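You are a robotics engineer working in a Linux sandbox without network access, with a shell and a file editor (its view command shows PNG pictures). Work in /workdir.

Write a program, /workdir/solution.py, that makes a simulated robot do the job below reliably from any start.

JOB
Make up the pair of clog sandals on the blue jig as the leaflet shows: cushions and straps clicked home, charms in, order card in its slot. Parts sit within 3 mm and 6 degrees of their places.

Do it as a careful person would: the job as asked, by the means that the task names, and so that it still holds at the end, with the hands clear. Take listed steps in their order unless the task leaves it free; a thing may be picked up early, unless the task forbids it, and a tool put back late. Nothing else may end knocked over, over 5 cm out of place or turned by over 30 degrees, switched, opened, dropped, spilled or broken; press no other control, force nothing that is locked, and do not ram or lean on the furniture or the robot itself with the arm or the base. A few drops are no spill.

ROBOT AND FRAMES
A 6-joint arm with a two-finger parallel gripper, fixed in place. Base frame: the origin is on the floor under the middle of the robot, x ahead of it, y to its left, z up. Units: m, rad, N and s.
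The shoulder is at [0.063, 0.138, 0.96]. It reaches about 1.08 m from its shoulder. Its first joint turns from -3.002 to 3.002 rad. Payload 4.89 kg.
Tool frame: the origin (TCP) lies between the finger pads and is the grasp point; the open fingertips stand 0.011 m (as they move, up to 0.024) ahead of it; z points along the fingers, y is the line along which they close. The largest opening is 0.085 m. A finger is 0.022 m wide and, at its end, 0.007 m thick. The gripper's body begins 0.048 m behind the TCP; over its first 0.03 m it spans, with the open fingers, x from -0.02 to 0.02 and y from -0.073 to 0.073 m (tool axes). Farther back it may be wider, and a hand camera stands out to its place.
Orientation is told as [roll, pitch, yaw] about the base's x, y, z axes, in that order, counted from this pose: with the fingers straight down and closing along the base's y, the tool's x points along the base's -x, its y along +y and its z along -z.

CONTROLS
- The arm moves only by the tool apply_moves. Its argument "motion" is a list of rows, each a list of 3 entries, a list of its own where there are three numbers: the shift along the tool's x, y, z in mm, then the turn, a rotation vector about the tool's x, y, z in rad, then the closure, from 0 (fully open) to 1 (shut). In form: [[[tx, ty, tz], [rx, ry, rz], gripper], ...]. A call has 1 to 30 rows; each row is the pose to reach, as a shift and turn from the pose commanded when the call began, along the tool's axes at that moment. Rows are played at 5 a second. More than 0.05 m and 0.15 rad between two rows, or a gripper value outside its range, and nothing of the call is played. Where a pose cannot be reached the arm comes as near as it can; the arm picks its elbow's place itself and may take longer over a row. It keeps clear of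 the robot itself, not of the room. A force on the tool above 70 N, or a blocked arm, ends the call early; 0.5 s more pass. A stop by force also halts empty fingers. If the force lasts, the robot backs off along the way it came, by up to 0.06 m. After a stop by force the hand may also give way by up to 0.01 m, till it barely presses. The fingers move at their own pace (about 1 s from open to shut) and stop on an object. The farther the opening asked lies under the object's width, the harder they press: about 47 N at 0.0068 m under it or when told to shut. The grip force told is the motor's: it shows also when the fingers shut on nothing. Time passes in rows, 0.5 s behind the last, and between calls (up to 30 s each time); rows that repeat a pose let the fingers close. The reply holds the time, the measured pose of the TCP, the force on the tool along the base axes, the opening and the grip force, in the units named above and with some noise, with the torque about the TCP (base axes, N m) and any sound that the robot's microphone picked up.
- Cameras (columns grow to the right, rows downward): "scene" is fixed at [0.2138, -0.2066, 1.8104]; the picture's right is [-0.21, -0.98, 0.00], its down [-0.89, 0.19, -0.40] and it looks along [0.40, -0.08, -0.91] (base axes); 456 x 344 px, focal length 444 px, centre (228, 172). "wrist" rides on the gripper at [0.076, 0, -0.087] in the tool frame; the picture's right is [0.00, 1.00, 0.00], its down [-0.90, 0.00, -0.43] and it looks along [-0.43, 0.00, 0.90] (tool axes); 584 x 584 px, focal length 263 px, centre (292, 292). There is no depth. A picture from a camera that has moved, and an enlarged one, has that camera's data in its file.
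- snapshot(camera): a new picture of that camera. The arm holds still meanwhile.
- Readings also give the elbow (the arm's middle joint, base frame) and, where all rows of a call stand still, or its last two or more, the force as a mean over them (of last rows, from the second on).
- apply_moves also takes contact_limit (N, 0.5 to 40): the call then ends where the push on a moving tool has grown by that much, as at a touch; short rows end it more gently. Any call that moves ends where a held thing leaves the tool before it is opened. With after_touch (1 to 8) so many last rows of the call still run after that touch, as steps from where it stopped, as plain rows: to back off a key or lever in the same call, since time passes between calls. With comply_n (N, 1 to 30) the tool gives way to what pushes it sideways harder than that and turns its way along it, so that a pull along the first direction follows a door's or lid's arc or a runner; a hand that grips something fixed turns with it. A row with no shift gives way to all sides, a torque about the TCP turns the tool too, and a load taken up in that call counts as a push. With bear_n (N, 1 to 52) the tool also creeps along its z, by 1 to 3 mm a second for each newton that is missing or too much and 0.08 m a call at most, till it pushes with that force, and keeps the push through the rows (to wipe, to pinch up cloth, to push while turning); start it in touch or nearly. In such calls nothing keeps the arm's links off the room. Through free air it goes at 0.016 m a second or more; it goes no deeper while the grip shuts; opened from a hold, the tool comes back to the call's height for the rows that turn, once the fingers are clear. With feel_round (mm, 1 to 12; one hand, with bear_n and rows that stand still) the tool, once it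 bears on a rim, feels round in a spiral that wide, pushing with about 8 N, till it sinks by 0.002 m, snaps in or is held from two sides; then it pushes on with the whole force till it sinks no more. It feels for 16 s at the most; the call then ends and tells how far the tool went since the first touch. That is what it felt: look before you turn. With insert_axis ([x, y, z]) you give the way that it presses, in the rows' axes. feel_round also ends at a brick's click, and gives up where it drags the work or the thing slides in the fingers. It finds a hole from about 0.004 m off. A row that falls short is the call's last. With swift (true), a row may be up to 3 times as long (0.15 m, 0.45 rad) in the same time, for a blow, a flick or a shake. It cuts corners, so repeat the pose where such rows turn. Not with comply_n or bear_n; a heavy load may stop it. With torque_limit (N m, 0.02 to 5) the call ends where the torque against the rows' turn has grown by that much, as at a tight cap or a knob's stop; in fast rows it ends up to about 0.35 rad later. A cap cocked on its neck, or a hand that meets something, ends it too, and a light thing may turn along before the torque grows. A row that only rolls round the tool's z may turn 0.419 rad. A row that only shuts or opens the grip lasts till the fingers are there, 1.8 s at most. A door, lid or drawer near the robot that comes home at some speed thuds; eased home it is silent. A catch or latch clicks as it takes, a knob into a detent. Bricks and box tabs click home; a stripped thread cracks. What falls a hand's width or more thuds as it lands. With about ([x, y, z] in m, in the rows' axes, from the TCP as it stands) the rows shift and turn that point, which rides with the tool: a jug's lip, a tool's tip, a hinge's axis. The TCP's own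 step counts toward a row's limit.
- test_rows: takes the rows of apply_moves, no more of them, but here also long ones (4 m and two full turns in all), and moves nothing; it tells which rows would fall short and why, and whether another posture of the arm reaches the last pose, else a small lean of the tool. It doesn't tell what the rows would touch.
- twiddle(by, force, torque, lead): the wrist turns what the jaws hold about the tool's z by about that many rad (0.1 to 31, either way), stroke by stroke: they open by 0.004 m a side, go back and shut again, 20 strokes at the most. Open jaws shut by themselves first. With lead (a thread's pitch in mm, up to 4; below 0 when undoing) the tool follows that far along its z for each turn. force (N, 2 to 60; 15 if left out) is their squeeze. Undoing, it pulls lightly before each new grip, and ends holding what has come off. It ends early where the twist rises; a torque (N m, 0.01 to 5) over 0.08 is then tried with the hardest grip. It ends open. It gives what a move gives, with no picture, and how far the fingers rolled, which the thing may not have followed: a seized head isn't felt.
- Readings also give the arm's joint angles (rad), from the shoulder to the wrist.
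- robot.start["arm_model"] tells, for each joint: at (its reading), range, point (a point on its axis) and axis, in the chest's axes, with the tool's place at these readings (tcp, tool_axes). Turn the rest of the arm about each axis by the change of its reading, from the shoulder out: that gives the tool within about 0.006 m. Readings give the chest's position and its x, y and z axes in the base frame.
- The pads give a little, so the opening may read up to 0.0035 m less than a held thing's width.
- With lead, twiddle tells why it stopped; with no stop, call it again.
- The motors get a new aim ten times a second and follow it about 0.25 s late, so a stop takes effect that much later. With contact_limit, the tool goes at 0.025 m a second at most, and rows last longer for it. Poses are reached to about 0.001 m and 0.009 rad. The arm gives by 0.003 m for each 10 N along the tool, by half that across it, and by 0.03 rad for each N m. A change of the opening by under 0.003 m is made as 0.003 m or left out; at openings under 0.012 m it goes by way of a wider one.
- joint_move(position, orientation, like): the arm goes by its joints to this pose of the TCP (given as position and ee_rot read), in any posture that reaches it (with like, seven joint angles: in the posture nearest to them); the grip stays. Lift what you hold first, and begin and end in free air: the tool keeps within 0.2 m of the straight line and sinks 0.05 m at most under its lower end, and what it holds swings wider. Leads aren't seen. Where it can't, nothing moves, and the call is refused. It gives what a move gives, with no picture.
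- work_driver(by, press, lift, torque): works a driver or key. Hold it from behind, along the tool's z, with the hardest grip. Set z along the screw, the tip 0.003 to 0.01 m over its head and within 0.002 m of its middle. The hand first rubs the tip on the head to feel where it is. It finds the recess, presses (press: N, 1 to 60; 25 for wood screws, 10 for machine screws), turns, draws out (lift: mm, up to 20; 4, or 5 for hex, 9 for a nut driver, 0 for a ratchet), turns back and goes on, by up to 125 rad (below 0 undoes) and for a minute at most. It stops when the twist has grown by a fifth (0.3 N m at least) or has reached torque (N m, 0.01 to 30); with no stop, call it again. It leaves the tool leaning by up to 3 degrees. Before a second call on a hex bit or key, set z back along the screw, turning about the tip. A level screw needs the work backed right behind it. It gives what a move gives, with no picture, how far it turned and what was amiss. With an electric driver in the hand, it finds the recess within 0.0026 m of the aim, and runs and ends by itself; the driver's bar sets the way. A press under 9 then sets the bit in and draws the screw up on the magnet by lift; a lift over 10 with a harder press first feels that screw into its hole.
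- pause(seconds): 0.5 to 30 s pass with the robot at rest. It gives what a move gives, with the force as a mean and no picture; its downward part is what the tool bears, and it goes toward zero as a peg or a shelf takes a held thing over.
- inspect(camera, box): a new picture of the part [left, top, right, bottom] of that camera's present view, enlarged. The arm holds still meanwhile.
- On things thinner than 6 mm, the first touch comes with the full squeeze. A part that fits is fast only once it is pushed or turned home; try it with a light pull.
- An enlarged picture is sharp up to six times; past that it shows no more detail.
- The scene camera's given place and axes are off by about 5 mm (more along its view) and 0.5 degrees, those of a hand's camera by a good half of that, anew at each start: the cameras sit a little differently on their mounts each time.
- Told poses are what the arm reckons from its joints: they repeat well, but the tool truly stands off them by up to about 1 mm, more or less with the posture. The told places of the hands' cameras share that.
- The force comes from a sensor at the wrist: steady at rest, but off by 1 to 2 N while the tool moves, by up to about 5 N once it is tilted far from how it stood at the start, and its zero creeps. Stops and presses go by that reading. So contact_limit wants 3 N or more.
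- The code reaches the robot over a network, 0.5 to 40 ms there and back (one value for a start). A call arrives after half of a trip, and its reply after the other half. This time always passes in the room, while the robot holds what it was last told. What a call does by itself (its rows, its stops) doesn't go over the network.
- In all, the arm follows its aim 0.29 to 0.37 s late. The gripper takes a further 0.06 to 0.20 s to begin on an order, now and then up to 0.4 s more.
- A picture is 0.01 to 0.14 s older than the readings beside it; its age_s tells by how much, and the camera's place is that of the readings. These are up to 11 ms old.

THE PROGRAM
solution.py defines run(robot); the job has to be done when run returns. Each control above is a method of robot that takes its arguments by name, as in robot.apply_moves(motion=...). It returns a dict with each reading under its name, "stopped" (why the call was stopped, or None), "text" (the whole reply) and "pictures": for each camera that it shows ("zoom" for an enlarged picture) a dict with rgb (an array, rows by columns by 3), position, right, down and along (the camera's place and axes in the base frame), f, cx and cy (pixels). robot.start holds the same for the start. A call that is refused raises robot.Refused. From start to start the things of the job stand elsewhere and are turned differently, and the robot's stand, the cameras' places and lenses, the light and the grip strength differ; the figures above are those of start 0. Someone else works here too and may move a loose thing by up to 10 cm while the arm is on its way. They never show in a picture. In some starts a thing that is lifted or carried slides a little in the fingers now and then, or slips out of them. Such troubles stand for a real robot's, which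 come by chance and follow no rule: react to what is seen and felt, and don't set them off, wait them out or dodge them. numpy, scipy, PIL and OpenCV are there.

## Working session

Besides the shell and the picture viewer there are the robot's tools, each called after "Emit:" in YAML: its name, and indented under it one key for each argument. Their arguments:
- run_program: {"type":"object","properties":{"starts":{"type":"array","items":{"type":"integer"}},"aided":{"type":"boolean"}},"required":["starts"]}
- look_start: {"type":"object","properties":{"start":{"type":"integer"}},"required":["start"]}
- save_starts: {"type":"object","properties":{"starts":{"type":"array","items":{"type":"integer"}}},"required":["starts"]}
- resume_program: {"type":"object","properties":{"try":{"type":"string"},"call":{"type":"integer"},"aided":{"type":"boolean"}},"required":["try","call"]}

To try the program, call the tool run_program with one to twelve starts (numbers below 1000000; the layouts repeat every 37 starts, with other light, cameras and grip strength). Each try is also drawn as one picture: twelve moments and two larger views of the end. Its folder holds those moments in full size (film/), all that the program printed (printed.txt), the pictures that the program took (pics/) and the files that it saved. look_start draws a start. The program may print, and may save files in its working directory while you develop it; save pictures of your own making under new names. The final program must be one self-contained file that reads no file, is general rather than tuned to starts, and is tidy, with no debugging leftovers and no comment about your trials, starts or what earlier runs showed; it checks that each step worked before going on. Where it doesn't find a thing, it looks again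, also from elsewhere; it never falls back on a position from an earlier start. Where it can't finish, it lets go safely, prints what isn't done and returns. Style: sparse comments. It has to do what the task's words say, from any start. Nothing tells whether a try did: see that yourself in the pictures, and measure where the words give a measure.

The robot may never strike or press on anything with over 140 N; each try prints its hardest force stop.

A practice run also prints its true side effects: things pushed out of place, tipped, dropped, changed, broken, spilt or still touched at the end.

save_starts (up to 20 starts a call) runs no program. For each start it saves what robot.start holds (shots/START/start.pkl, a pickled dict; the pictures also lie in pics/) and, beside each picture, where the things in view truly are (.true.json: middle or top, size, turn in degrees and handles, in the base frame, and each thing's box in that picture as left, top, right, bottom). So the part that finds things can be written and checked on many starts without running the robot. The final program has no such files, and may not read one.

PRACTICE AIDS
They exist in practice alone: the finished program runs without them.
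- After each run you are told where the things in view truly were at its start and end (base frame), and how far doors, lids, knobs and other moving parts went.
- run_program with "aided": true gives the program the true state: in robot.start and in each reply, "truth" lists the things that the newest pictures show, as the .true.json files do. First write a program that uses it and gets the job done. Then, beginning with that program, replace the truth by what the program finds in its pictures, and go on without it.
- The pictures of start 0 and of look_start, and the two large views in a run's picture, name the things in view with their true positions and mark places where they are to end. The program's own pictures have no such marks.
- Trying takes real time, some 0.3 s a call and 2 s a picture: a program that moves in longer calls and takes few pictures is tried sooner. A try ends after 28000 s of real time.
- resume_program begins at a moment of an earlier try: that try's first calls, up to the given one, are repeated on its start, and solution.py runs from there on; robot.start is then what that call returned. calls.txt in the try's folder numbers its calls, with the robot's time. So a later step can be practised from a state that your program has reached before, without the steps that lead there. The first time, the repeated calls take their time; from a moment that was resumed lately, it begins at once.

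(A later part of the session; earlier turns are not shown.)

Emit:
run_program:
  starts: [122,126,54,127,128,129,130,121]
  aided: true

```text
start 122: the program ran to its end; ended at 1313 s after 696 calls; force stops 0; side effects: none; picture: runs/030_start122/film.png
truly, at the start (base frame, m): pinned heel tip middle [0.681, -0.107, 0.771], turned 153.0 degrees; clog heel middle [0.753, -0.187, 0.757], turned -45.0 degrees; left clog sole middle [0.686, -0.268, 0.769], turned -45.0 degrees; daisy charm middle [0.881, -0.107, 0.75], turned -80.0 degrees; daisy charm middle [0.733, -0.023, 0.759], turned 136.0 degrees; stud charm middle [0.914, -0.263, 0.759], turned -172.0 degrees; pinned heel tip middle [0.258, -0.555, 0.771], turned -45.0 degrees; clog heel middle [0.322, -0.619, 0.757], turned -45.0 degrees; right clog sole middle [0.403, -0.552, 0.769], turned -45.0 degrees; daisy charm middle [0.34, -0.897, 0.75], turned 144.0 degrees; daisy charm middle [0.307, -0.689, 0.759], turned -61.0 degrees; stud charm middle [0.476, -0.847, 0.749], turned -161.0 degrees; order card middle [0.527, -0.676, 0.774], turned -135.0 degrees; heel cushion middle [0.808, -0.115, 0.753], turned -145.0 degrees; heel cushion middle [0.232, -0.635, 0.753], turned -70.0 degrees; toe strap middle [0.844, -0.223, 0.764], turned -125.0 degrees
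truly, at the end (base frame, m): pinned heel tip middle [0.535, -0.321, 0.785], turned -45.0 degrees; clog heel middle [0.535, -0.321, 0.779], turned -45.0 degrees; left clog sole middle [0.598, -0.383, 0.783], turned -45.0 degrees; daisy charm middle [0.656, -0.427, 0.817], turned -90.0 degrees; daisy charm middle [0.563, -0.52, 0.817], turned -41.0 degrees; stud charm middle [0.618, -0.398, 0.827], turned 86.0 degrees; clog heel middle [0.456, -0.401, 0.779], turned -44.0 degrees; right clog sole middle [0.519, -0.463, 0.783], turned -44.0 degrees; daisy charm middle [0.583, -0.502, 0.817], turned 105.0 degrees; daisy charm middle [0.637, -0.446, 0.817], turned -135.0 degrees; stud charm middle [0.534, -0.482, 0.827], turned 65.0 degrees; order card middle [0.661, -0.527, 0.787], turned -135.0 degrees; heel cushion middle [0.536, -0.321, 0.808], turned 136.0 degrees; heel cushion middle [0.456, -0.401, 0.808], turned 136.0 degrees; toe strap middle [0.647, -0.437, 0.795], turned 135.0 degrees; toe strap middle [0.573, -0.511, 0.795], turned -45.0 degrees
The sandals are made up.

start 126: the program ran to its end; ended at 1513 s after 795 calls; force stops 0; side effects: none; picture: runs/030_start126/film.png
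truly, at the start (base frame, m): pinned heel tip middle [0.715, 0.173, 0.771], turned -121.0 degrees; clog heel middle [0.757, -0.066, 0.757], turned -134.0 degrees; left clog sole middle [0.651, -0.092, 0.769], turned -45.0 degrees; daisy charm middle [0.637, 0.037, 0.759], turned 119.0 degrees; daisy charm middle [0.693, 0.032, 0.759], turned -56.0 degrees; stud charm middle [0.733, 0.076, 0.759], turned 53.0 degrees; pinned heel tip middle [0.206, -0.345, 0.771], turned 146.0 degrees; clog heel middle [0.286, -0.442, 0.757], turned -45.0 degrees; right clog sole middle [0.367, -0.375, 0.769], turned -45.0 degrees; daisy charm middle [0.279, -0.69, 0.75], turned -3.0 degrees; daisy charm middle [0.211, -0.491, 0.759], turned 151.0 degrees; stud charm middle [0.344, -0.731, 0.75], turned 164.0 degrees; order card middle [0.492, -0.499, 0.774], turned -135.0 degrees; heel cushion middle [0.697, -0.02, 0.753], turned -164.0 degrees; heel cushion middle [0.245, -0.508, 0.753], turned -36.0 degrees; toe strap middle [0.624, 0.119, 0.758], turned 135.0 degrees
truly, at the end (base frame, m): pinned heel tip middle [0.421, -0.223, 0.785], turned -45.0 degrees; clog heel middle [0.5, -0.143, 0.779], turned -45.0 degrees; left clog sole middle [0.563, -0.205, 0.783], turned -45.0 degrees; daisy charm middle [0.621, -0.25, 0.817], turned 161.0 degrees; daisy charm middle [0.602, -0.268, 0.817], turned 0.0 degrees; stud charm middle [0.582, -0.22, 0.827], turned -115.0 degrees; pinned heel tip middle [0.5, -0.143, 0.785], turned -45.0 degrees; clog heel middle [0.421, -0.223, 0.779], turned -45.0 degrees; right clog sole middle [0.483, -0.285, 0.783], turned -45.0 degrees; daisy charm middle [0.545, -0.325, 0.817], turned 178.0 degrees; daisy charm middle [0.527, -0.344, 0.817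], turned -46.0 degrees; stud charm middle [0.497, -0.305, 0.827], turned 162.0 degrees; order card middle [0.624, -0.348, 0.787], turned -135.0 degrees; heel cushion middle [0.5, -0.143, 0.808], turned -46.0 degrees; heel cushion middle [0.421, -0.223, 0.808], turned -45.0 degrees; toe strap middle [0.536, -0.334, 0.795], turned -45.0 degrees
The sandals are made up.

start 54: the program ran to its end; ended at 1102 s after 595 calls; force stops 0; side effects: none; picture: runs/030_start54/film.png
truly, at the start (base frame, m): pinned heel tip middle [0.514, -0.038, 0.771], turned -159.0 degrees; clog heel middle [0.665, -0.101, 0.757], turned 64.0 degrees; left clog sole middle [0.545, -0.198, 0.769], turned -45.0 degrees; daisy charm middle [0.837, -0.162, 0.757], turned 85.0 degrees; daisy charm middle [0.732, -0.213, 0.759], turned -60.0 degrees; stud charm middle [0.692, -0.034, 0.759], turned 142.0 degrees; pinned heel tip middle [0.115, -0.457, 0.771], turned 148.0 degrees; clog heel middle [0.22, -0.585, 0.757], turned 148.0 degrees; right clog sole middle [0.261, -0.481, 0.769], turned -45.0 degrees; daisy charm middle [0.317, -0.707, 0.759], turned -61.0 degrees; daisy charm middle [0.197, -0.656, 0.759], turned 3.0 degrees; stud charm middle [0.231, -0.678, 0.759], turned -32.0 degrees; order card middle [0.386, -0.605, 0.774], turned -135.0 degrees; heel cushion middle [0.596, 0.002, 0.753], turned -170.0 degrees; heel cushion middle [0.037, -0.489, 0.753], turned 99.0 degrees; toe strap middle [0.684, -0.179, 0.769], turned -45.0 degrees
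truly, at the end (base frame, m): pinned heel tip middle [0.394, -0.252, 0.785], turned -45.0 degrees; clog heel middle [0.394, -0.251, 0.779], turned -45.0 degrees; left clog sole middle [0.457, -0.314, 0.783], turned -45.0 degrees; daisy charm middle [0.423, -0.452, 0.817], turned -44.0 degrees; daisy charm middle [0.516, -0.358, 0.817], turned -90.0 degrees; stud charm middle [0.477, -0.329, 0.827], turned -108.0 degrees; clog heel middle [0.316, -0.331, 0.779], turned -45.0 degrees; right clog sole middle [0.378, -0.393, 0.783], turned -44.0 degrees; daisy charm middle [0.497, -0.378, 0.817], turned -90.0 degrees; daisy charm middle [0.442, -0.432, 0.817], turned 91.0 degrees; stud charm middle [0.393, -0.412, 0.827], turned -128.0 degrees; order card middle [0.519, -0.456, 0.787], turned -135.0 degrees; heel cushion middle [0.395, -0.252, 0.808], turned 135.0 degrees; heel cushion middle [0.316, -0.331, 0.808], turned 135.0 degrees; toe strap middle [0.507, -0.368, 0.795], turned 135.0 degrees; toe strap middle [0.432, -0.441, 0.795], turned -44.0 degrees
The sandals are made up.

start 127: the program ran to its end; ended at 1195 s after 626 calls; force stops 0; side effects: none; picture: runs/030_start127/film.png
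truly, at the start (base frame, m): pinned heel tip middle [0.72, -0.025, 0.771], turned -118.0 degrees; clog heel middle [0.777, -0.093, 0.757], turned 99.0 degrees; left clog sole middle [0.686, -0.198, 0.769], turned -45.0 degrees; daisy charm middle [0.764, 0.033, 0.759], turned -121.0 degrees; daisy charm middle [0.803, -0.206, 0.759], turned 87.0 degrees; stud charm middle [0.873, -0.199, 0.759], turned -158.0 degrees; pinned heel tip middle [0.254, -0.501, 0.771], turned 151.0 degrees; clog heel middle [0.367, -0.596, 0.757], turned 34.0 degrees; right clog sole middle [0.403, -0.481, 0.769], turned -45.0 degrees; daisy charm middle [0.454, -0.693, 0.759], turned -86.0 degrees; order card middle [0.527, -0.605, 0.774], turned -135.0 degrees; heel cushion middle [0.831, 0.002, 0.752], turned 122.0 degrees; heel cushion middle [0.173, -0.562, 0.753], turned -162.0 degrees; toe strap middle [0.825, -0.312, 0.764], turned -80.0 degrees; toe strap middle [0.263, -0.634, 0.764], turned 176.0 degrees; instep strap middle [0.917, -0.231, 0.761], turned -41.0 degrees
truly, at the end (base frame, m): clog heel middle [0.536, -0.252, 0.779], turned -44.0 degrees; left clog sole middle [0.599, -0.314, 0.783], turned -45.0 degrees; daisy charm middle [0.563, -0.453, 0.817], turned -90.0 degrees; daisy charm middle [0.657, -0.358, 0.817], turned -135.0 degrees; stud charm middle [0.618, -0.329, 0.827], turned -129.0 degrees; pinned heel tip middle [0.456, -0.331, 0.785], turned -45.0 degrees; clog heel middle [0.457, -0.332, 0.779], turned -45.0 degrees; right clog sole middle [0.519, -0.394, 0.783], turned -45.0 degrees; daisy charm middle [0.581, -0.433, 0.817], turned 134.0 degrees; daisy charm middle [0.638, -0.377, 0.817], turned 45.0 degrees; stud charm middle [0.534,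 -0.413, 0.827], turned 134.0 degrees; order card middle [0.661, -0.456, 0.787], turned -135.0 degrees; heel cushion middle [0.536, -0.252, 0.808], turned -47.0 degrees; heel cushion middle [0.457, -0.331, 0.808], turned 135.0 degrees; toe strap middle [0.648, -0.367, 0.795], turned -45.0 degrees; toe strap middle [0.572, -0.443, 0.795], turned -45.0 degrees
The sandals are made up.

start 128: the program ran to its end; ended at 1090 s after 586 calls; force stops 0; side effects: none; picture: runs/030_start128/film.png
truly, at the start (base frame, m): pinned heel tip middle [0.514, -0.038, 0.771], turned -159.0 degrees; clog heel middle [0.665, -0.101, 0.757], turned 64.0 degrees; left clog sole middle [0.545, -0.198, 0.769], turned -45.0 degrees; daisy charm middle [0.837, -0.162, 0.757], turned 85.0 degrees; daisy charm middle [0.732, -0.213, 0.759], turned -60.0 degrees; stud charm middle [0.692, -0.034, 0.759], turned 142.0 degrees; pinned heel tip middle [0.115, -0.457, 0.771], turned 148.0 degrees; clog heel middle [0.22, -0.585, 0.757], turned 148.0 degrees; right clog sole middle [0.261, -0.481, 0.769], turned -45.0 degrees; daisy charm middle [0.317, -0.707, 0.759], turned -61.0 degrees; daisy charm middle [0.197, -0.656, 0.759], turned 3.0 degrees; stud charm middle [0.231, -0.678, 0.759], turned -32.0 degrees; order card middle [0.386, -0.605, 0.774], turned -135.0 degrees; heel cushion middle [0.596, 0.002, 0.753], turned -170.0 degrees; heel cushion middle [0.037, -0.489, 0.753], turned 99.0 degrees; toe strap middle [0.684, -0.179, 0.769], turned -45.0 degrees
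truly, at the end (base frame, m): pinned heel tip middle [0.394, -0.251, 0.785], turned -45.0 degrees; clog heel middle [0.394, -0.251, 0.779], turned -45.0 degrees; left clog sole middle [0.456, -0.313, 0.783], turned -45.0 degrees; daisy charm middle [0.421, -0.452, 0.817], turned -45.0 degrees; daisy charm middle [0.515, -0.358, 0.817], turned -90.0 degrees; stud charm middle [0.476, -0.328, 0.827], turned 143.0 degrees; clog heel middle [0.315, -0.331, 0.779], turned -44.0 degrees; right clog sole middle [0.377, -0.393, 0.783], turned -45.0 degrees; daisy charm middle [0.495, -0.376, 0.817], turned -45.0 degrees; daisy charm middle [0.441, -0.432, 0.817], turned 0.0 degrees; stud charm middle [0.392, -0.413, 0.827], turned -77.0 degrees; order card middle [0.52, -0.456, 0.787], turned -135.0 degrees; heel cushion middle [0.394, -0.251, 0.808], turned 135.0 degrees; heel cushion middle [0.315, -0.331, 0.808], turned 135.0 degrees; toe strap middle [0.505, -0.367, 0.795], turned 135.0 degrees; toe strap middle [0.431, -0.442, 0.795], turned -45.0 degrees
The sandals are made up.

start 129: the program ran to its end; ended at 1397 s after 718 calls; force stops 0; side effects: none; picture: runs/030_start129/film.png
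truly, at the start (base frame, m): pinned heel tip middle [0.794, 0.055, 0.771], turned -131.0 degrees; clog heel middle [0.824, -0.046, 0.757], turned -45.0 degrees; left clog sole middle [0.757, -0.127, 0.769], turned -45.0 degrees; daisy charm middle [1.037, -0.074, 0.759], turned -144.0 degrees; daisy charm middle [0.93, -0.248, 0.759], turned -150.0 degrees; stud charm middle [1.004, -0.144, 0.759], turned 90.0 degrees; pinned heel tip middle [0.302, -0.395, 0.771], turned 168.0 degrees; clog heel middle [0.304, -0.601, 0.754], turned 84.0 degrees; right clog sole middle [0.473, -0.41, 0.769], turned -45.0 degrees; daisy charm middle [0.496, -0.577, 0.759], turned 176.0 degrees; daisy charm middle [0.457, -0.738, 0.75], turned 13.0 degrees; stud charm middle [0.321, -0.519, 0.759], turned -45.0 degrees; order card middle [0.598, -0.535, 0.774], turned -135.0 degrees; heel cushion middle [0.868, 0.079, 0.753], turned -43.0 degrees; heel cushion middle [0.242, -0.506, 0.753], turned 17.0 degrees; toe strap middle [0.914, -0.101, 0.764], turned -96.0 degrees
truly, at the end (base frame, m): clog heel middle [0.607, -0.181, 0.779], turned -45.0 degrees; left clog sole middle [0.669, -0.243, 0.783], turned -45.0 degrees; daisy charm middle [0.633, -0.379, 0.817], turned 46.0 degrees; daisy charm middle [0.71, -0.305, 0.817], turned -179.0 degrees; stud charm middle [0.604, -0.34, 0.827], turned 129.0 degrees; pinned heel tip middle [0.527, -0.259, 0.785], turned -45.0 degrees; clog heel middle [0.527, -0.259, 0.779], turned -45.0 degrees; right clog sole middle [0.589, -0.321, 0.783], turned -44.0 degrees; daisy charm middle [0.728, -0.287, 0.817], turned 91.0 degrees; daisy charm middle [0.653, -0.36, 0.817], turned -180.0 degrees; stud charm middle [0.689, -0.257,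 0.827], turned 112.0 degrees; order card middle [0.733, -0.387, 0.787], turned -135.0 degrees; heel cushion middle [0.607, -0.181, 0.808], turned 136.0 degrees; heel cushion middle [0.527, -0.259, 0.808], turned -44.0 degrees; toe strap middle [0.719, -0.296, 0.795], turned 136.0 degrees; toe strap middle [0.643, -0.369, 0.795], turned -45.0 degrees
The sandals are made up.

start 130: the program ran to its end; ended at 1143 s after 613 calls; force stops 0; side effects: none; picture: runs/030_start130/film.png
truly, at the start (base frame, m): pinned heel tip middle [0.762, -0.129, 0.771], turned 129.0 degrees; clog heel middle [0.809, -0.055, 0.757], turned -61.0 degrees; left clog sole middle [0.686, -0.198, 0.769], turned -45.0 degrees; daisy charm middle [0.737, 0.054, 0.759], turned 53.0 degrees; daisy charm middle [0.846, -0.23, 0.759], turned 68.0 degrees; stud charm middle [0.844, 0.001, 0.75], turned -30.0 degrees; pinned heel tip middle [0.251, -0.459, 0.771], turned -154.0 degrees; clog heel middle [0.359, -0.625, 0.757], turned 141.0 degrees; right clog sole middle [0.403, -0.481, 0.769], turned -45.0 degrees; daisy charm middle [0.283, -0.73, 0.75], turned -53.0 degrees; daisy charm middle [0.346, -0.774, 0.748], turned -73.0 degrees; stud charm middle [0.215, -0.588, 0.759], turned 11.0 degrees; order card middle [0.527, -0.605, 0.774], turned -135.0 degrees; heel cushion middle [0.582, -0.082, 0.752], turned -130.0 degrees; heel cushion middle [0.246, -0.646, 0.753], turned -175.0 degrees; toe strap middle [0.693, -0.019, 0.764], turned 175.0 degrees
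truly, at the end (base frame, m): clog heel middle [0.535, -0.251, 0.779], turned -45.0 degrees; left clog sole middle [0.597, -0.314, 0.783], turned -45.0 degrees; daisy charm middle [0.656, -0.358, 0.817], turned -135.0 degrees; daisy charm middle [0.637, -0.377, 0.817], turned -44.0 degrees; stud charm middle [0.617, -0.329, 0.827], turned -57.0 degrees; pinned heel tip middle [0.456, -0.33, 0.785], turned -45.0 degrees; right clog sole middle [0.519, -0.393, 0.783], turned -45.0 degrees; daisy charm middle [0.563, -0.451, 0.817], turned 93.0 degrees; daisy charm middle [0.582, -0.432, 0.817], turned -46.0 degrees; stud charm middle [0.534, -0.413, 0.827], turned -71.0 degrees; order card middle [0.661, -0.457, 0.787], turned -135.0 degrees; heel cushion middle [0.536, -0.252, 0.808], turned -45.0 degrees; heel cushion middle [0.456, -0.33, 0.808], turned 134.0 degrees; toe strap middle [0.647, -0.367, 0.795], turned 135.0 degrees; toe strap middle [0.572, -0.442, 0.795], turned -45.0 degrees; instep strap middle [0.534, -0.413, 0.8], turned 135.0 degrees
The sandals are made up.

start 121: the program ran to its end; ended at 1198 s after 639 calls; force stops 0; side effects: none; picture: runs/030_start121/film.png
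truly, at the start (base frame, m): pinned heel tip middle [0.743, 0.06, 0.771], turned 116.0 degrees; clog heel middle [0.712, -0.077, 0.757], turned 139.0 degrees; left clog sole middle [0.615, -0.127, 0.769], turned -45.0 degrees; daisy charm middle [0.583, 0.006, 0.759], turned 164.0 degrees; daisy charm middle [0.952, -0.159, 0.75], turned -138.0 degrees; pinned heel tip middle [0.154, -0.59, 0.769], turned -140.0 degrees; clog heel middle [0.251, -0.477, 0.757], turned -45.0 degrees; right clog sole middle [0.332, -0.41, 0.769], turned -45.0 degrees; daisy charm middle [0.125, -0.472, 0.759], turned 50.0 degrees; daisy charm middle [0.498, -0.537, 0.759], turned 132.0 degrees; stud charm middle [0.187, -0.496, 0.759], turned 114.0 degrees; order card middle [0.457, -0.535, 0.774], turned -135.0 degrees; heel cushion middle [0.669, 0.096, 0.753], turned 140.0 degrees; heel cushion middle [0.126, -0.431, 0.753], turned 1.0 degrees; toe strap middle [0.777, -0.25, 0.764], turned -46.0 degrees; toe strap middle [0.332, -0.538, 0.764], turned 13.0 degrees
truly, at the end (base frame, m): clog heel middle [0.465, -0.181, 0.779], turned -45.0 degrees; left clog sole middle [0.527, -0.242, 0.783], turned -45.0 degrees; daisy charm middle [0.566, -0.306, 0.817], turned -89.0 degrees; daisy charm middle [0.492, -0.381, 0.817], turned -134.0 degrees; stud charm middle [0.547, -0.257, 0.827], turned -131.0 degrees; pinned heel tip middle [0.386, -0.26, 0.785], turned -45.0 degrees; right clog sole middle [0.448, -0.322, 0.783], turned -45.0 degrees; daisy charm middle [0.511, -0.362, 0.817], turned 180.0 degrees; daisy charm middle [0.586, -0.286, 0.817], turned -149.0 degrees; stud charm middle [0.463, -0.342, 0.827], turned 146.0 degrees; order card middle [0.591, -0.386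, 0.787], turned -135.0 degrees; heel cushion middle [0.465, -0.18, 0.808], turned -45.0 degrees; heel cushion middle [0.386, -0.26, 0.808], turned 135.0 degrees; toe strap middle [0.501, -0.371, 0.795], turned -45.0 degrees; toe strap middle [0.576, -0.296, 0.795], turned -44.0 degrees; instep strap middle [0.547, -0.257, 0.8], turned 136.0 degrees
The sandals are made up.
```

```bash
cd /workdir; cat dev/rep.sh; sh dev/rep.sh 030 60 2>&1 | head -150
```

```text
#!/bin/bash
# usage: rep.sh 017  -> short report per start
for d in /workdir/runs/$1_start*; do
  echo "## $(basename $d) calls $(tail -1 $d/log.txt | cut -d' ' -f1) $(cat $d/printed.txt | tr '\n' ' ' | cut -c1-${2:-160})"
  awk '/ == /{name=$3" "$4" "$5} /TROUBLE|UNDONE|DROPPED|drag/{print "   "name" | "$0}' $d/log.txt | cut -c1-130
done
## 030_start121 calls c637 The sandals are made up. 
   left toe strap | c271 TROUBLE the toe strap has moved
## 030_start122 calls c694 The sandals are made up. 
   right daisy 2 | c527 TROUBLE stopped in row 12: the held thing left the tool; the commanded pose is now the measured one
## 030_start126 calls c793 The sandals are made up. 
   right heel tip | c121 TROUBLE the heel tip does not go in
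   order card 1 | c734 TROUBLE the order card does not sit in its place
## 030_start127 calls c624 The sandals are made up. 
## 030_start128 calls c584 The sandals are made up. 
## 030_start129 calls c716 The sandals are made up. 
   left heel 1 | c107 TROUBLE the fingers did not get hold of the heel
   left stud 2 | c576 TROUBLE the arm fell short
## 030_start130 calls c611 The sandals are made up. 
## 030_start54 calls c593 The sandals are made up. 
```

```bash
cd /workdir; cat dev/build.py; cat dev/job.py
```

```text
import sys,re,os
os.chdir('/workdir/dev')
final='--final' in sys.argv; extra=[a for a in sys.argv[1:] if a!='--final']
mods=[m for m in['geom','models','parts','vision','scene','arm','plan','survey','bench','job'] if os.path.exists(m+'.py')]
head=open('head.py').read() if os.path.exists('head.py') else ''
body=[]
for f in [m+'.py' for m in mods]+([] if final else ['dbg.py'])+extra:
    s=open(f).read()
    s=re.sub(r'^from (geom|models|parts|scene|vision|arm|plan|survey|bench|job) import \*\n','',s,flags=re.M)
    if head and f[:-3] in mods: s=re.sub(r'^(import|from) .*\n','',s,flags=re.M)
    if final: s=re.sub(r'^.*#dbg\n','',s,flags=re.M)
    body.append(s.strip('\n'))
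open('/workdir/solution.py','w').write(head+'\n\n\n'.join(body)+'\n')
compile(open('/workdir/solution.py').read(),'solution.py','exec')
print(sum(1 for _ in open('/workdir/solution.py')),'lines')
from bench import *
from contextlib import suppress

CHARM_TURNS = range(0, 360, 45)
STRAP_SEAT = 12.0


class Step:
    """One part to fit. Its seat is given on the part of an earlier step; it engages `entry` above the seat,
    may be let go `slack` above it, and may stand at any of the turns."""

    def __init__(self, name, kind, base, seat, entry, slack, turns=(0,), clicks=False):
        self.name, self.kind, self.base, self.seat = name, kind, base, pose(seat)
        self.entry, self.slack, self.turns, self.clicks = entry, slack, turns, clicks
        self.on_pins = base is not None and base.kind is TIP
        self.thing, self.above, self.turned = None, [], 0
        self.tries = self.misses = self.nudges = self.clicks_before = 0

    def stands_on(self, other):
        return self is other or (self.base is not None and self.base.stands_on(other))

    def place(self, turned=None):
        """A sole has some play on its pins, and is set straight along the jig."""
        T = self.base.thing.T @ self.seat
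        if self.kind.large:
            T = pose(T[:3, 3], self.base.base.thing.T[:3, :3])
        return T @ spin(EZ, self.turned if turned is None else turned)

    def stances(self):
        """How the part can stand in its seat: the card leans to one side of its slot."""
        return [self.place() @ spin(EY, lean) for lean in ((-4, 4, 0) if self.kind is CARD else (0,))]


def leaflet_steps():
    jig = Step('jig', JIG_KIND, None, (0, 0, 0), 0, 0)
    jig.thing, rounds = Thing(JIG_KIND, np.eye(4)), []
    for side, word, sole_kind in ((1, 'left', LEFT_SOLE), (-1, 'right', RIGHT_SOLE)):
        tip = Step(f'{word} heel tip', TIP, jig, (POCKET_X, side * POCKET_Y, JIG_TOP), 4, 1.5)
        heel = Step(f'{word} heel', HEEL, tip, (0, 0, 8), 37, 6)
        sole = Step(f'{word} sole', sole_kind, tip, (0, 0, 0), 21, 0)
        cushion = Step(f'{word} cushion', CUSHION, sole, (0, 0, 40), 5, 1.5, (0, 180), True)
        toe, instep = (Step(f'{word} {kind.name}', kind, sole, (x, -side * y, STRAP_SEAT), 10, 4, (0, 180), True)
                       for kind, (x, y, _) in ((TOE_STRAP, TOE_SLOTS), (INSTEP_STRAP, INSTEP_SLOTS)))
        daisies = [Step(f'{word} daisy {n}', DAISY, toe, (0, y, 31.4), 8, 4, CHARM_TURNS) for n, y in ((1, 13.5), (2, -13.5))]
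        stud = Step(f'{word} stud', STUD, instep, (0, 0, 41.4), 8, 4, CHARM_TURNS)
        tip.above, heel.above, sole.above = [heel], [sole], [cushion]
        rounds.append([[tip], [heel], [sole], [cushion], [toe], [instep], daisies, [stud]])
    card = Step('order card', CARD, jig, (CARD_X, 0, 16.5), 12.5, 4)
    return [step for left, right in zip(*rounds) for step in left + right] + [card]


def misplacement(kind, A, B):
    """How far a part's middle lies from where it should, and by how many degrees it is turned."""
    turned = angle(A[:3, 2], B[:3, 2]) if kind.small else np.degrees(np.linalg.norm(offset(A, B)[3:]))
    return np.linalg.norm(apply(A, kind.middle) - apply(B, kind.middle)), turned


class Job(Bench):
    def __init__(self, robot):
        super().__init__(robot)
        self.steps = leaflet_steps()
        self.jig = self.steps[0].base
        self.held = self.source = self.focus = None
        STATE['job'] = self  #dbg

    def plan(self, thing, step=None):
        """A grip that takes the part to the step's seat, or else to a better place on the board."""
        kind, space = thing.kind, self.space
        seats = [step.place(turned) for turned in step.turns] if step else []
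        costs, gaps = pick_costs(space, kind, thing.T)
        plan = best_place(space, kind, costs, gaps, seats, step.slack) if step else None

        def whole_cost(first):
            second = step and best_place(space, kind, *pick_costs(space, kind, first.place), seats, step.slack)
            return first.cost + (second.cost if second else 10 + 1.5 * self.dice.random())

        for places in self.stages(kind, thing.T) if plan is None and np.isfinite(costs).any() else ():
            plan = min(filter(None, (best_place(space, kind, costs, gaps, [place], 1.0, True) for place in places)), key=whole_cost, default=None)
            if plan:
                break
        if plan:  #dbg
            log('plan', 'staged' if plan.staged else 'direct', 'cost', plan.cost, 'w', plan.width, 'gap', plan.gap, 'short', plan.short, 'slants', slant(thing.T @ plan.grip), slant(plan.place @ plan.grip), 'place', plan.place)  #dbg
        return plan

    def pick(self, thing, plan):
        hand, scene, kind = self.hand, self.scene, thing.kind
        opened = opening_for(plan.width, plan.gap)
        self.map_room()
        self.travel(backed(thing.T @ plan.grip, BACK_OFF), opened)
        view, others = scene.weigh(hand.look(thing.points(), 8)), scene.neighbours(kind, thing.T)
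        T = refine(kind.shape, thing.T, [view], (2.5, 1.5, 1), np.array([0.8, 0.8, 0.3, 0.01, 0.01, 0.03]), others=others).T
        score = scene.judge(kind, T, [view], scene.fixed[2:] + others)
        keep('hover', [view], [Thing(kind, T, score)])  #dbg
        log('hover', score, offset(thing.T, T)[:3], offset(thing.T, T)[3:] * 57.3)  #dbg
        if score < 0.4:
            hand.arm.shunned.append(thing.T @ plan.grip)
            raise Trouble(f'the {kind.name} has moved')
        thing.T = T
        stopped = hand.play(hand.line(T @ plan.grip, 5) + [T @ plan.grip], contact_limit=6)
        if stopped and np.linalg.norm(offset(hand.T, T @ plan.grip)[:3]) < 2:
            stopped = hand.move(pose(0.8 * EZ) @ hand.aim)
        if stopped:
            hand.arm.shunned.append(T @ plan.grip)
        else:
            hand.grip(max(plan.width - (5 if kind is CUSHION else 9), 0))
        log('gripped', hand.width, 'of', plan.width, 'force', hand.reply['grasp_force'], hand.force, stopped, offset(T @ plan.grip, hand.T)[:3])  #dbg
        if stopped or not hand.holds() or not -4 < hand.width - plan.width < 3:
            hand.grip(opened)
            hand.move(backed(hand.aim, BACK_OFF), 10)
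            raise Trouble(f'the fingers did not get hold of the {kind.name}')
        self.held, self.source = Thing(kind, inv(hand.T) @ T), T
        self.held.T[1, 3] = inv(plan.grip)[1, 3]
        scene.loose.remove(thing)
        self.map_room()
        if kind is not CARD:
            self.draw_out(apply(T, kind.dust))
        check(hand.move(pose((45 if kind is HEEL else 25) * EZ) @ hand.aim, 8))

    def draw_out(self, points):
        """Take the held part out from under other loose parts, so as not to lift them with it."""
        hand, over, ground = self.hand, roof(self.scene.loose), self.space.heights
        shifts = [shift for distance in range(6, 55, 6) for shift in level(circle(distance, n=16), 0)]
        for shift in shifts if covered(over, points) else ():
            path = [k * shift for k in (0, 0.25, 0.5, 0.75, 1)]
            if not covered(over, points + shift) and np.all(np.diff([covered(ground, points + p) for p in path]) <= 0):
                poses = [pose(p + 3 * EZ) @ hand.aim for p in path]
                if self.space.clearance(np.array(poses), hand.width, hand.width, leeway=1).min() > 1:
                    log('draw out', shift)  #dbg
                    return check(hand.play(poses, contact_limit=8))

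    def see_held(self):
        """Put right the held part's pose in the tool's frame."""
        hand, held, kind = self.hand, self.held, self.held.kind
        if not hand.holds():
            raise Trouble(f'the {kind.name} has slipped out')
        view = self.scene.weigh(hand.look(apply(hand.T, held.points()), 10))
        local, pivot, shape = view.seen_from(view.tool), (finger_reach(hand.width) - 10) * EZ, kind.shape
        if kind is CUSHION:
            across = np.abs(held.T[1, :2])
            shape = cushion_shape(1 + (hand.width / (across @ [50.4, 41.8]) - 1) * (1.2 * across - 0.2) * across.max())
        lever = np.linalg.norm(held.T[:3, 3] - pivot)

        def fit(T, shift, tilt):
            spread = np.array([shift, 0.3 + 0.02 * lever, shift, 0.02, tilt, 0.02])
            return refine(shape, T, [local], (2.5, 1.5, 1, 0.6), spread, 400)

        def gain(other):
            """A slide along the line of sight hardly shows, so it needs more proof."""
            along = abs((other.T - held.T)[:3, 3] @ unit(held.T[:3, 3] - local.T[:3, 3]))
            return other.score - 0.04 - 0.015 * min(along, 5)

        best = fit(held.T, 0.8, 0.03)
        first = best.score  #dbg
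        if best.score < 0.85:
            slid = [fit(T, 1.5, 0.05) for T in slips(shape, held.T, local, pivot)]
            best = max((other for other in slid if gain(other) > best.score), key=gain, default=best)
        if kind is CARD:
            best.T = slid_card(best.T, local)
        log('in hand', first, best.score, offset(held.T, best.T)[:3], offset(held.T, best.T)[3:] * 57.3)  #dbg
        keep('in hand', [view], [Thing(kind, view.tool @ best.T, best.score)])  #dbg
        held.T, held.score = best.T, best.score

    def carry(self, place, height):
        """Bring the held part to that height over a place, however it has slid in the fingers."""
        hand = self.hand
        for _ in range(3):
            above = pose(height * EZ) @ place
            T = above @ inv(self.held.T)
            if not hand.arm.links(T, 1)[0]:
                raise Trouble(f'the {self.held.kind.name} is held too awkwardly')
            if np.linalg.norm(offset(hand.aim, T)[:2]) > 30 or np.linalg.norm(offset(hand.aim, T)[3:]) > 0.5:
                self.travel(self.raised(T, T[2, 3] + 30), load=apply(self.held.T, self.held.kind.dust))
            check(hand.play(hand.line(T, 5) + [T], contact_limit=10))
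            hand.aim = hand.T
            self.see_held()
            shift, turned = misplacement(self.held.kind, hand.T @ self.held.T, above)
            if shift < 4 and turned < 4:
                break

    def refit(self, thing, views, hiding=(), doubt=1.0):
        """Fit a part that stands level at a known height. Returns how well it shows."""
        others = self.scene.neighbours(thing.kind, thing.T) + list(hiding)
        spread = np.array([doubt, doubt, 0.01, 1e-4, 1e-4, doubt / thing.kind.size])
        fit = refine(thing.kind.shape, thing.T, views, (2.5 * doubt, 1.5, 1, 0.6), spread, 600, others)
        log('refit', thing.kind.name, fit.score, fit.seen, offset(thing.T, fit.T)[:2], offset(thing.T, fit.T)[5] * 57.3, '->', fit.T[:2, 3], rotvec(fit.T)[2] * 57.3)  #dbg
        keep('refit', views, [Thing(thing.kind, fit.T, fit.score)])  #dbg
        if fit.score > 0.45:
            thing.T = fit.T
        return fit.score

    def trace(self, step, view):
        """Find the jig or a sole anew. If it has moved, so has all that stands on it."""
        thing, before = step.thing, step.thing.T
        moves = [spin(EZ, a) for a in range(-6, 7, 2)] if step.base else map(pose, lattice(range(-8, 9, 4), range(-8, 9, 4), [0]))
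        others, spread = self.scene.neighbours(thing.kind, before), np.array([3, 3, 0.01, 1e-4, 1e-4, 0.03])
        fits = (refine(thing.kind.shape, before @ move, [view], (4, 2.5, 1.5, 1), spread, 400, others) for move in moves)
        fit = max(fits, key=lambda fit: fit.score)
        moved = np.linalg.norm(apply(fit.T, thing.kind.shape.vertices) - thing.points(), axis=1).max()
        log('trace', step.name, fit.score, fit.seen, 'moved', moved, '->', fit.T[:2, 3], rotvec(fit.T)[2] * 57.3)  #dbg
        keep('trace', [view], [Thing(thing.kind, fit.T, fit.score)])  #dbg
        if fit.score > 0.55 and moved > 1.3:
            for other in [self.jig] + self.steps:
                if other.thing and other.stands_on(step):
                    other.thing.T = fit.T @ inv(before) @ other.thing.T
            self.scene.set_fitted(self.scene.fitted)

    def straighten(self, step):
        """Turn a sole back in line by closing the fingers on its waist."""
        hand, grips, opened = self.hand, grips_of(step.kind), FULL_OPEN - 8
        poses = pose(step.thing.T[:3, 3], self.jig.thing.T[:3, :3]) @ grips.poses
        cost = grips.costs + slant(poses) / 15 + np.abs(hand.arm.roll(poses)) / 10
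        cost[self.space.clearance(poses, opened, opened) < 4] = np.inf
        if np.isfinite(cost.min()):
            self.travel(backed(poses[cost.argmin()], BACK_OFF), opened)
            stopped = hand.move(poses[cost.argmin()], 5, contact_limit=5) or hand.grip(grips.widths[0] - 5)
            log('straightened', stopped, hand.width, hand.force)  #dbg
            hand.grip(opened)
            check(hand.move(backed(hand.aim, BACK_OFF), 10))

    def see_work(self):
        """The jig lies loose and the soles have play on it: see where they stand now, and keep the soles in line."""
        soles = [step for step in self.steps if step.kind.large and step.thing]
        for _ in range(3):
            view = self.gaze(apply(self.jig.thing.T, 20 * EZ), 175, 330, (10, 20, 0), must=130)
            for step in [self.jig] + soles:
                self.trace(step, view)
            self.map_room()
            askew = [step for step in soles if angle(step.thing.T[:3, 0], self.jig.thing.T[:3, 0]) > 1.2 and step.nudges < 6]
            if not askew:
                break
            askew[0].nudges += 1
            self.straighten(askew[0])

    def see_seat(self, step):
        if not step.kind.large:
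            around = apply(step.place(), level(circle(step.kind.size / 2 + 12, n=8), step.entry * (step.kind is not HEEL)))
            views = [self.hand.look(around)]
            if step.base.kind is JIG_KIND:
                views.append(self.hand.look(step.base.thing.points(), 5))
            self.refit(step.base.thing, views, [(step.kind.shape, views[0].tool @ self.held.T)])

    def lower(self, step):
        """Bring the held part down into its seat; after a miss, feel round for it or aim a little aside. Returns whether it went in."""
        hand = self.hand
        aside = np.r_[self.dice.normal(0, 0.7, 2), 0] * (step.on_pins and step.misses > 1)
        seated = pose(aside) @ step.place() @ inv(self.held.T)
        short = max(0, 1.2 - self.space.clearance(seated[None], hand.width, opening_for(hand.width, 3), leeway=1)[0])
< truncated lines 263-264 >
...o awkwardly')
        near = pose((step.entry + 2.5) * EZ) @ seated
        if hand.move(pose(3 * EZ) @ near, 5, contact_limit=5) or hand.land(near, self.held.T[:3, 3]):
            return False
        rest = max(short, float(step.clicks))
        goal = pose((short - 1 if short > 1 else -4) * EZ) @ seated

        def is_in():
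            log('   lowered', offset(seated, hand.T)[:3], 'short', short, hand.force, (hand.reply['stopped'] or '')[:60])  #dbg
            return hand.holds() and hand.T[2, 3] - seated[2, 3] < rest + min(2.5, (step.entry - 2 - rest) / 2)

        for limit in (5, 6 if step.kind is CARD or step.on_pins else 12):
            hand.move(pose((goal[2, 3] - hand.aim[2, 3]) * EZ) @ hand.aim, 1 if step.kind is CARD else 2, contact_limit=limit)
            if is_in():
                return True
        if step.kind is CUSHION:
            return hand.holds()
        if step.misses and not step.on_pins and hand.holds():
            hand.play([hand.aim] * 3, bear_n=9, feel_round=3, insert_axis=(-hand.aim[2, :3]).tolist())
            log('   felt', hand.reply['stopped'])  #dbg
            return is_in()
        return False

    def let_go(self, back):
        hand = self.hand
        hand.grip(opening_for(hand.width, 3.5))
        self.held = None
        check(hand.move(back @ hand.aim, 10))

    def insert(self, step, plan):
        hand, kind = self.hand, step.kind
        step.turned += np.degrees(rotvec(inv(step.place()) @ plan.place)[2])
        for attempt in range(7 if kind is CARD else 4):
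            self.carry(step.place(), step.entry + (14 if attempt else 22))
            self.see_seat(step)
            if self.lower(step):
                break
            step.misses += 1
            check(hand.move(pose(8 * EZ) @ hand.aim, 4))
        else:
            raise Trouble(f'the {kind.name} does not go in')
        thing = Thing(kind, step.place())
        self.scene.loose.append(thing)
        self.let_go(pose(40 * EZ))
        self.confirm(step, thing)

    def fingertips_on(self, point):
        """Upright poses, all the way round, with the shut fingertips on that point."""
        return np.array([self.hand.arm.with_roll(point + finger_reach(0) * EZ, -EZ, roll) for roll in np.radians(range(-150, 151, 15))])

    def press(self, thing, force, spot=(0, 0)):
        """Press on a part's top with the shut fingertips, up to that force or till it clicks."""
        hand, clicks = self.hand, self.hand.clicks
        top = apply(thing.T, [*spot, thing.kind.shape.vertices[:, 2].max()])
        poses = self.fingertips_on(top + 8 * EZ)
        self.map_room(thing)
        cost = np.abs(hand.arm.roll(poses) - hand.arm.roll(hand.aim)) + 10 * np.maximum(14 - self.space.clearance(poses, 0, 0), 0)
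        self.map_room()
        self.travel(pose(15 * EZ) @ poses[cost.argmin()], 0)
        check(hand.move(poses[cost.argmin()], 8))
        zero = hand.force
        hand.move(pose(-14 * EZ) @ hand.aim, 2, contact_limit=4)
        log('   touch', hand.T[2, 3] - finger_reach(0) - top[2])  #dbg
        for _ in range(16):
            push = hand.force - zero
            if hand.clicks > clicks or push[2] > force or hand.T[2, 3] < top[2] + finger_reach(0) - 7:
                break
            # The arm yields slantwise; giving way to the sideways force keeps the jig from being dragged.
            if hand.play([pose(np.r_[0.35 * push[:2], -3]) @ hand.aim]):
                break
            log('   press', hand.T[:3, 3] - top - finger_reach(0) * EZ, hand.force - zero, hand.clicks - clicks)  #dbg
        check(hand.move(pose((35 + hand.T[2, 3] - hand.aim[2, 3]) * EZ) @ hand.aim, 8))

    def sits(self, step, thing):
        """Whether the part is seen at its place; a doubt is settled from several sides."""
        kind, place = thing.kind, step.place()
        thing.T = place
        score = self.refit(thing, [self.hand.look(thing.points(), 8)])
        shift, turned = misplacement(kind, thing.T, place)
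        if score > 0.65 and shift < 1.4 + kind.large and turned < 3:
            return True
        views, others = self.close_ups(thing), self.scene.neighbours(kind, thing.T)
        fits = (refine(kind.shape, T, views, reaches, np.array([3, 3, 3, 0.1, 0.1, 0.1]), 300, self.scene.fixed[2:] + others)
                for T in step.stances() for reaches in ((5, 3, 2, 1.2, 0.8), (2, 1.2, 0.8)))
        fit = max(fits, key=lambda fit: fit.score)
        thing.T = fit.T
        if not kind.large:
            self.refit(step.base.thing, views, doubt=1.5)
        shift, turned = misplacement(kind, thing.T, step.place())
        keep('sits', views, [Thing(kind, fit.T, fit.score)])  #dbg
        log('sits?', fit.score, shift, turned, offset(step.place(), fit.T)[:3])  #dbg
        upright = kind.small or kind is CARD or step.clicks or angle(fit.T[:3, 2], EZ) < 2
        if fit.score > 0.55 and shift < (3.3 if kind is CARD else 2.8 if kind.large else 2.3) and turned < 5.5 + (kind is CARD) and upright:
            thing.T = pose(np.r_[fit.T[:2, 3], place[2, 3]], tipped(fit.T[:3, :3], EZ))
            return True
        return False

    def confirm(self, step, thing):
        """See that the part sits, press it home where it needs that, and count it as fitted."""
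        hand, kind, clicks = self.hand, step.kind, step.clicks_before
        self.focus = thing.middle
        if not self.sits(step, thing) and not (step.clicks and hand.clicks > clicks):
            lean = offset(step.place(), thing.T)
            if kind is CARD or np.linalg.norm(lean[:2]) > 2 or not 0 < lean[2] < step.entry - 1.5:
                raise Trouble(f'the {kind.name} does not sit in its place')
            self.press(thing, 8)
            if not self.sits(step, thing):
                raise Trouble(f'the {kind.name} does not sit in its place')
        if step.clicks:
            ends = [(12, 0), (-12, 0)] if kind is CUSHION else [(0, 17), (0, -17)]
            for spot in [(0, 0)] + ends:
                if hand.clicks == clicks:
                    self.press(thing, 55, spot)
            if hand.clicks == clicks:
                raise Trouble(f'the {kind.name} does not click')
        self.scene.loose.remove(thing)
        step.thing = thing
        self.scene.set_fitted(self.scene.fitted + [thing])
        self.map_room()
        if kind is HEEL:
            self.refit(step.base.thing, [hand.look(step.base.thing.points(), 8)])

    def recheck(self, steps):
        """Look again at those of the fitted parts that nothing holds down; one that is out of place counts as loose again."""
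        for step in steps[::-1]:
            thing = step.thing
            if thing and not step.clicks and not any(other.thing for other in step.above):
                self.gaze(thing.middle, thing.kind.size / 2 + 8, 330 if thing.kind.large else 170, (25, 35, 15))
                if not any(self.sits(step, thing) for _ in range(2)):
                    log('UNDONE', step.name)  #dbg
                    step.thing = None
                    self.scene.set_fitted([other for other in self.scene.fitted if other is not thing])
                    self.scene.loose.append(thing)
                    self.map_room()

    def set_down(self, place):
        hand, kind = self.hand, self.held.kind
        self.carry(place, 25)
        down = place @ inv(self.held.T)
        hand.move(pose(-3 * EZ) @ down, 2, contact_limit=3.5)
        log('set down', offset(down, hand.T)[:3])  #dbg
        thing = Thing(kind, hand.T @ self.held.T)
        self.scene.loose.append(thing)
        self.focus = thing.middle
        self.let_go(pose(25 * EZ) if abs(thing.T[2, 2]) > 0.9 else pose(-BACK_OFF * hand.aim[:3, 2]))
        self.map_room()

    def drag(self, thing):
        """Draw a part out of a corner with the shut fingertips."""
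        hand, kind, ways = self.hand, thing.kind, []
        self.map_room(thing)
        points = apply(thing.T, kind.dust)
        top = np.r_[points[points[:, 2] > points[:, 2].max() - 1, :2].mean(0), points[:, 2].max()]
        poses = self.fingertips_on(top)
        for shift in level(circle(26, n=16), 0):
            path = [pose(k * shift) for k in (0, 0.25, 0.5, 0.75, 1)]
            rise = max((height_at(self.space.heights, apply(P, points)) - points[:, 2]).max() for P in path[1:])
            room = np.min([self.space.clearance(P @ poses, 0, 0) for P in path], 0)
            if room.max() > 2:
                handy = pick_costs(self.space, kind, path[-1] @ thing.T)[0].min()
                ways.append((min(handy, 6) + max(rise - 1.5, 0) + self.dice.random(), shift, poses[room.argmax()]))
        self.map_room()
        if not ways:
            raise Trouble(f'the {kind.name} cannot be taken')
        _, shift, T = min(ways, key=lambda way: way[0])
        self.travel(pose(20 * EZ) @ T, 0)
        hand.move(pose(-5 * EZ) @ T, 2, contact_limit=3)
        log('drag', shift, 'touch', offset(T, hand.T)[:3])  #dbg
        hand.move(pose(-1.5 * EZ) @ hand.aim)
        hand.move(pose(shift) @ hand.aim, 3, contact_limit=10)
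        log('   dragged', offset(T, hand.T)[:3], hand.force)  #dbg
        check(hand.move(pose(30 * EZ) @ hand.aim, 8))
        self.look_round(top)

    def move_aside(self, thing):
        self.focus = thing.middle
        self.examine(thing)
        self.map_room(thing)
        plan = self.plan(thing)
        log('move aside', thing.kind.name, plan is not None)  #dbg
        if plan:
            self.pick(thing, plan)
            self.set_down(plan.place)
        return plan is not None

    def clear_round(self, thing):
        """Move aside a loose part that keeps the fingers from this one."""
        near = [other for other in self.scene.loose if other is not thing and other.kind is not CARD
                and np.linalg.norm(other.middle - thing.middle) < (other.kind.size + thing.kind.size) / 2 + 70]
        near.sort(key=lambda other: np.linalg.norm(other.points() - thing.middle, axis=1).min())
        for blockers in [[other] for other in near] + [near]:
            self.map_room(thing, *blockers)
            if blockers and self.plan(thing) and any(map(self.move_aside, blockers)):
                return
        self.drag(thing)

    def attempt(self, step):
        self.scene.seats = [(step.kind, T) for T in step.stances()]
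        things = [thing for thing in self.scene.loose if thing.kind is step.kind]
        if not things:
            self.focus = None
            self.seek()
            return self.scene.reconsider(step.kind)
        for other in self.scene.loose:
            if other.kind not in (step.kind, CARD) and covered(roof([other]), apply(step.place(), step.kind.dust)):
                return self.move_aside(other) or self.drag(other)
        things.sort(key=lambda thing: np.linalg.norm(thing.middle - step.place()[:3, 3]))
        for thing in things:
            self.focus = thing.middle
            self.examine(thing)
            if self.scene.at_seat(thing.kind, thing.T) and not thing.doubted:
                thing.doubted = True
                step.turned += thing.kind.small * np.degrees(rotvec(inv(step.place()) @ thing.T)[2])
                return self.confirm(step, thing)
            self.map_room(thing)
            plan = self.plan(thing, step)
            if plan:
                self.pick(thing, plan)
                return self.set_down(plan.place) if plan.staged else self.insert(step, plan)
        self.hand.arm.shunned.clear()
        if step.kind is CARD:
            raise Trouble('the card cannot be taken by its faces')
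        self.clear_round(things[0])

    def put_back(self):
        """Set the held part down where it lay, or where else its hold allows."""
        hand, held = self.hand, self.held
        hand.move(pose(30 * EZ) @ hand.aim, 6)
        self.map_room()
        places = np.array([self.source] + [place for group in self.stages(held.kind, self.source) for place in group])
        room = self.space.clearance(places @ inv(held.T), hand.width, opening_for(hand.width, 3.5), leeway=0.5)
        self.set_down(places[np.minimum(room, -2).argmax()])

    def recover(self):
        """Empty the hand, and see afresh how things lie where the trouble was."""
        hand = self.hand
        hand.rest(1.0)
        spot = apply(hand.T, self.held.middle) if self.held else self.focus
        if self.held and hand.holds():
            self.put_back()
        elif self.held:
            self.focus, self.held = spot, None
        hand.move(pose(25 * EZ) @ hand.aim, 10)
        self.map_room()
        focus, self.focus = self.focus, None
        if focus is not None:
            self.look_round(focus)
            if np.linalg.norm(spot - focus) > 110:
                self.look_round(spot)
            self.recheck([step for step in self.steps if step.thing and np.linalg.norm((step.thing.middle - spot)[:2]) < 80])
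            self.seek(spot)

    def undone(self):
        return [step for step in self.steps if step.thing is None]

    def assemble(self):
        troubled, checked = False, False
        while self.undone() or not checked:
            step = (self.undone() or self.steps[-1:])[0]
            if step.tries == 0:
                step.clicks_before = self.hand.clicks
            step.tries += 1
            if step.tries > 30:
                raise Trouble(f'the {step.name} could not be fitted')
            try:
                if troubled:
                    self.recover()
                    troubled = False
                elif step.thing:
                    self.see_work()
                    self.recheck(self.steps)
                    checked = True
                else:
                    log('==', step.name, step.tries)  #dbg
                    checked = False
                    self.see_work()
                    self.attempt(step)
            except Trouble as trouble:
                log('TROUBLE', trouble)  #dbg
                troubled = True

    def withdraw(self):
        """Leave the hand empty and clear of the work."""
        hand = self.hand
        if self.held and hand.holds():
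            with suppress(Trouble):
                self.put_back()
        if self.held and hand.holds():
            hand.move(pose((TABLE - hand.aim[2, 3]) * EZ) @ hand.aim, 4, contact_limit=4)
            hand.grip(opening_for(hand.width, 3.5))
        hand.move(pose(30 * EZ) @ hand.aim, 10)
        if self.space:
            self.travel(HOME, FULL_OPEN)


def run(robot):
    job = Job(robot)
    try:
        job.get_bearings()
        job.survey(NEAR_SIDES)
        job.seek()
        job.assemble()
    except Exception as trouble:
        print('Stopped:', trouble)
        import traceback; traceback.print_exc(file=sys.stdout)  #dbg
    with suppress(Trouble):
        job.withdraw()
    names = ', '.join(step.name for step in job.undone())
    print(f'Not done: {names}' if names else 'The sandals are made up.')
```

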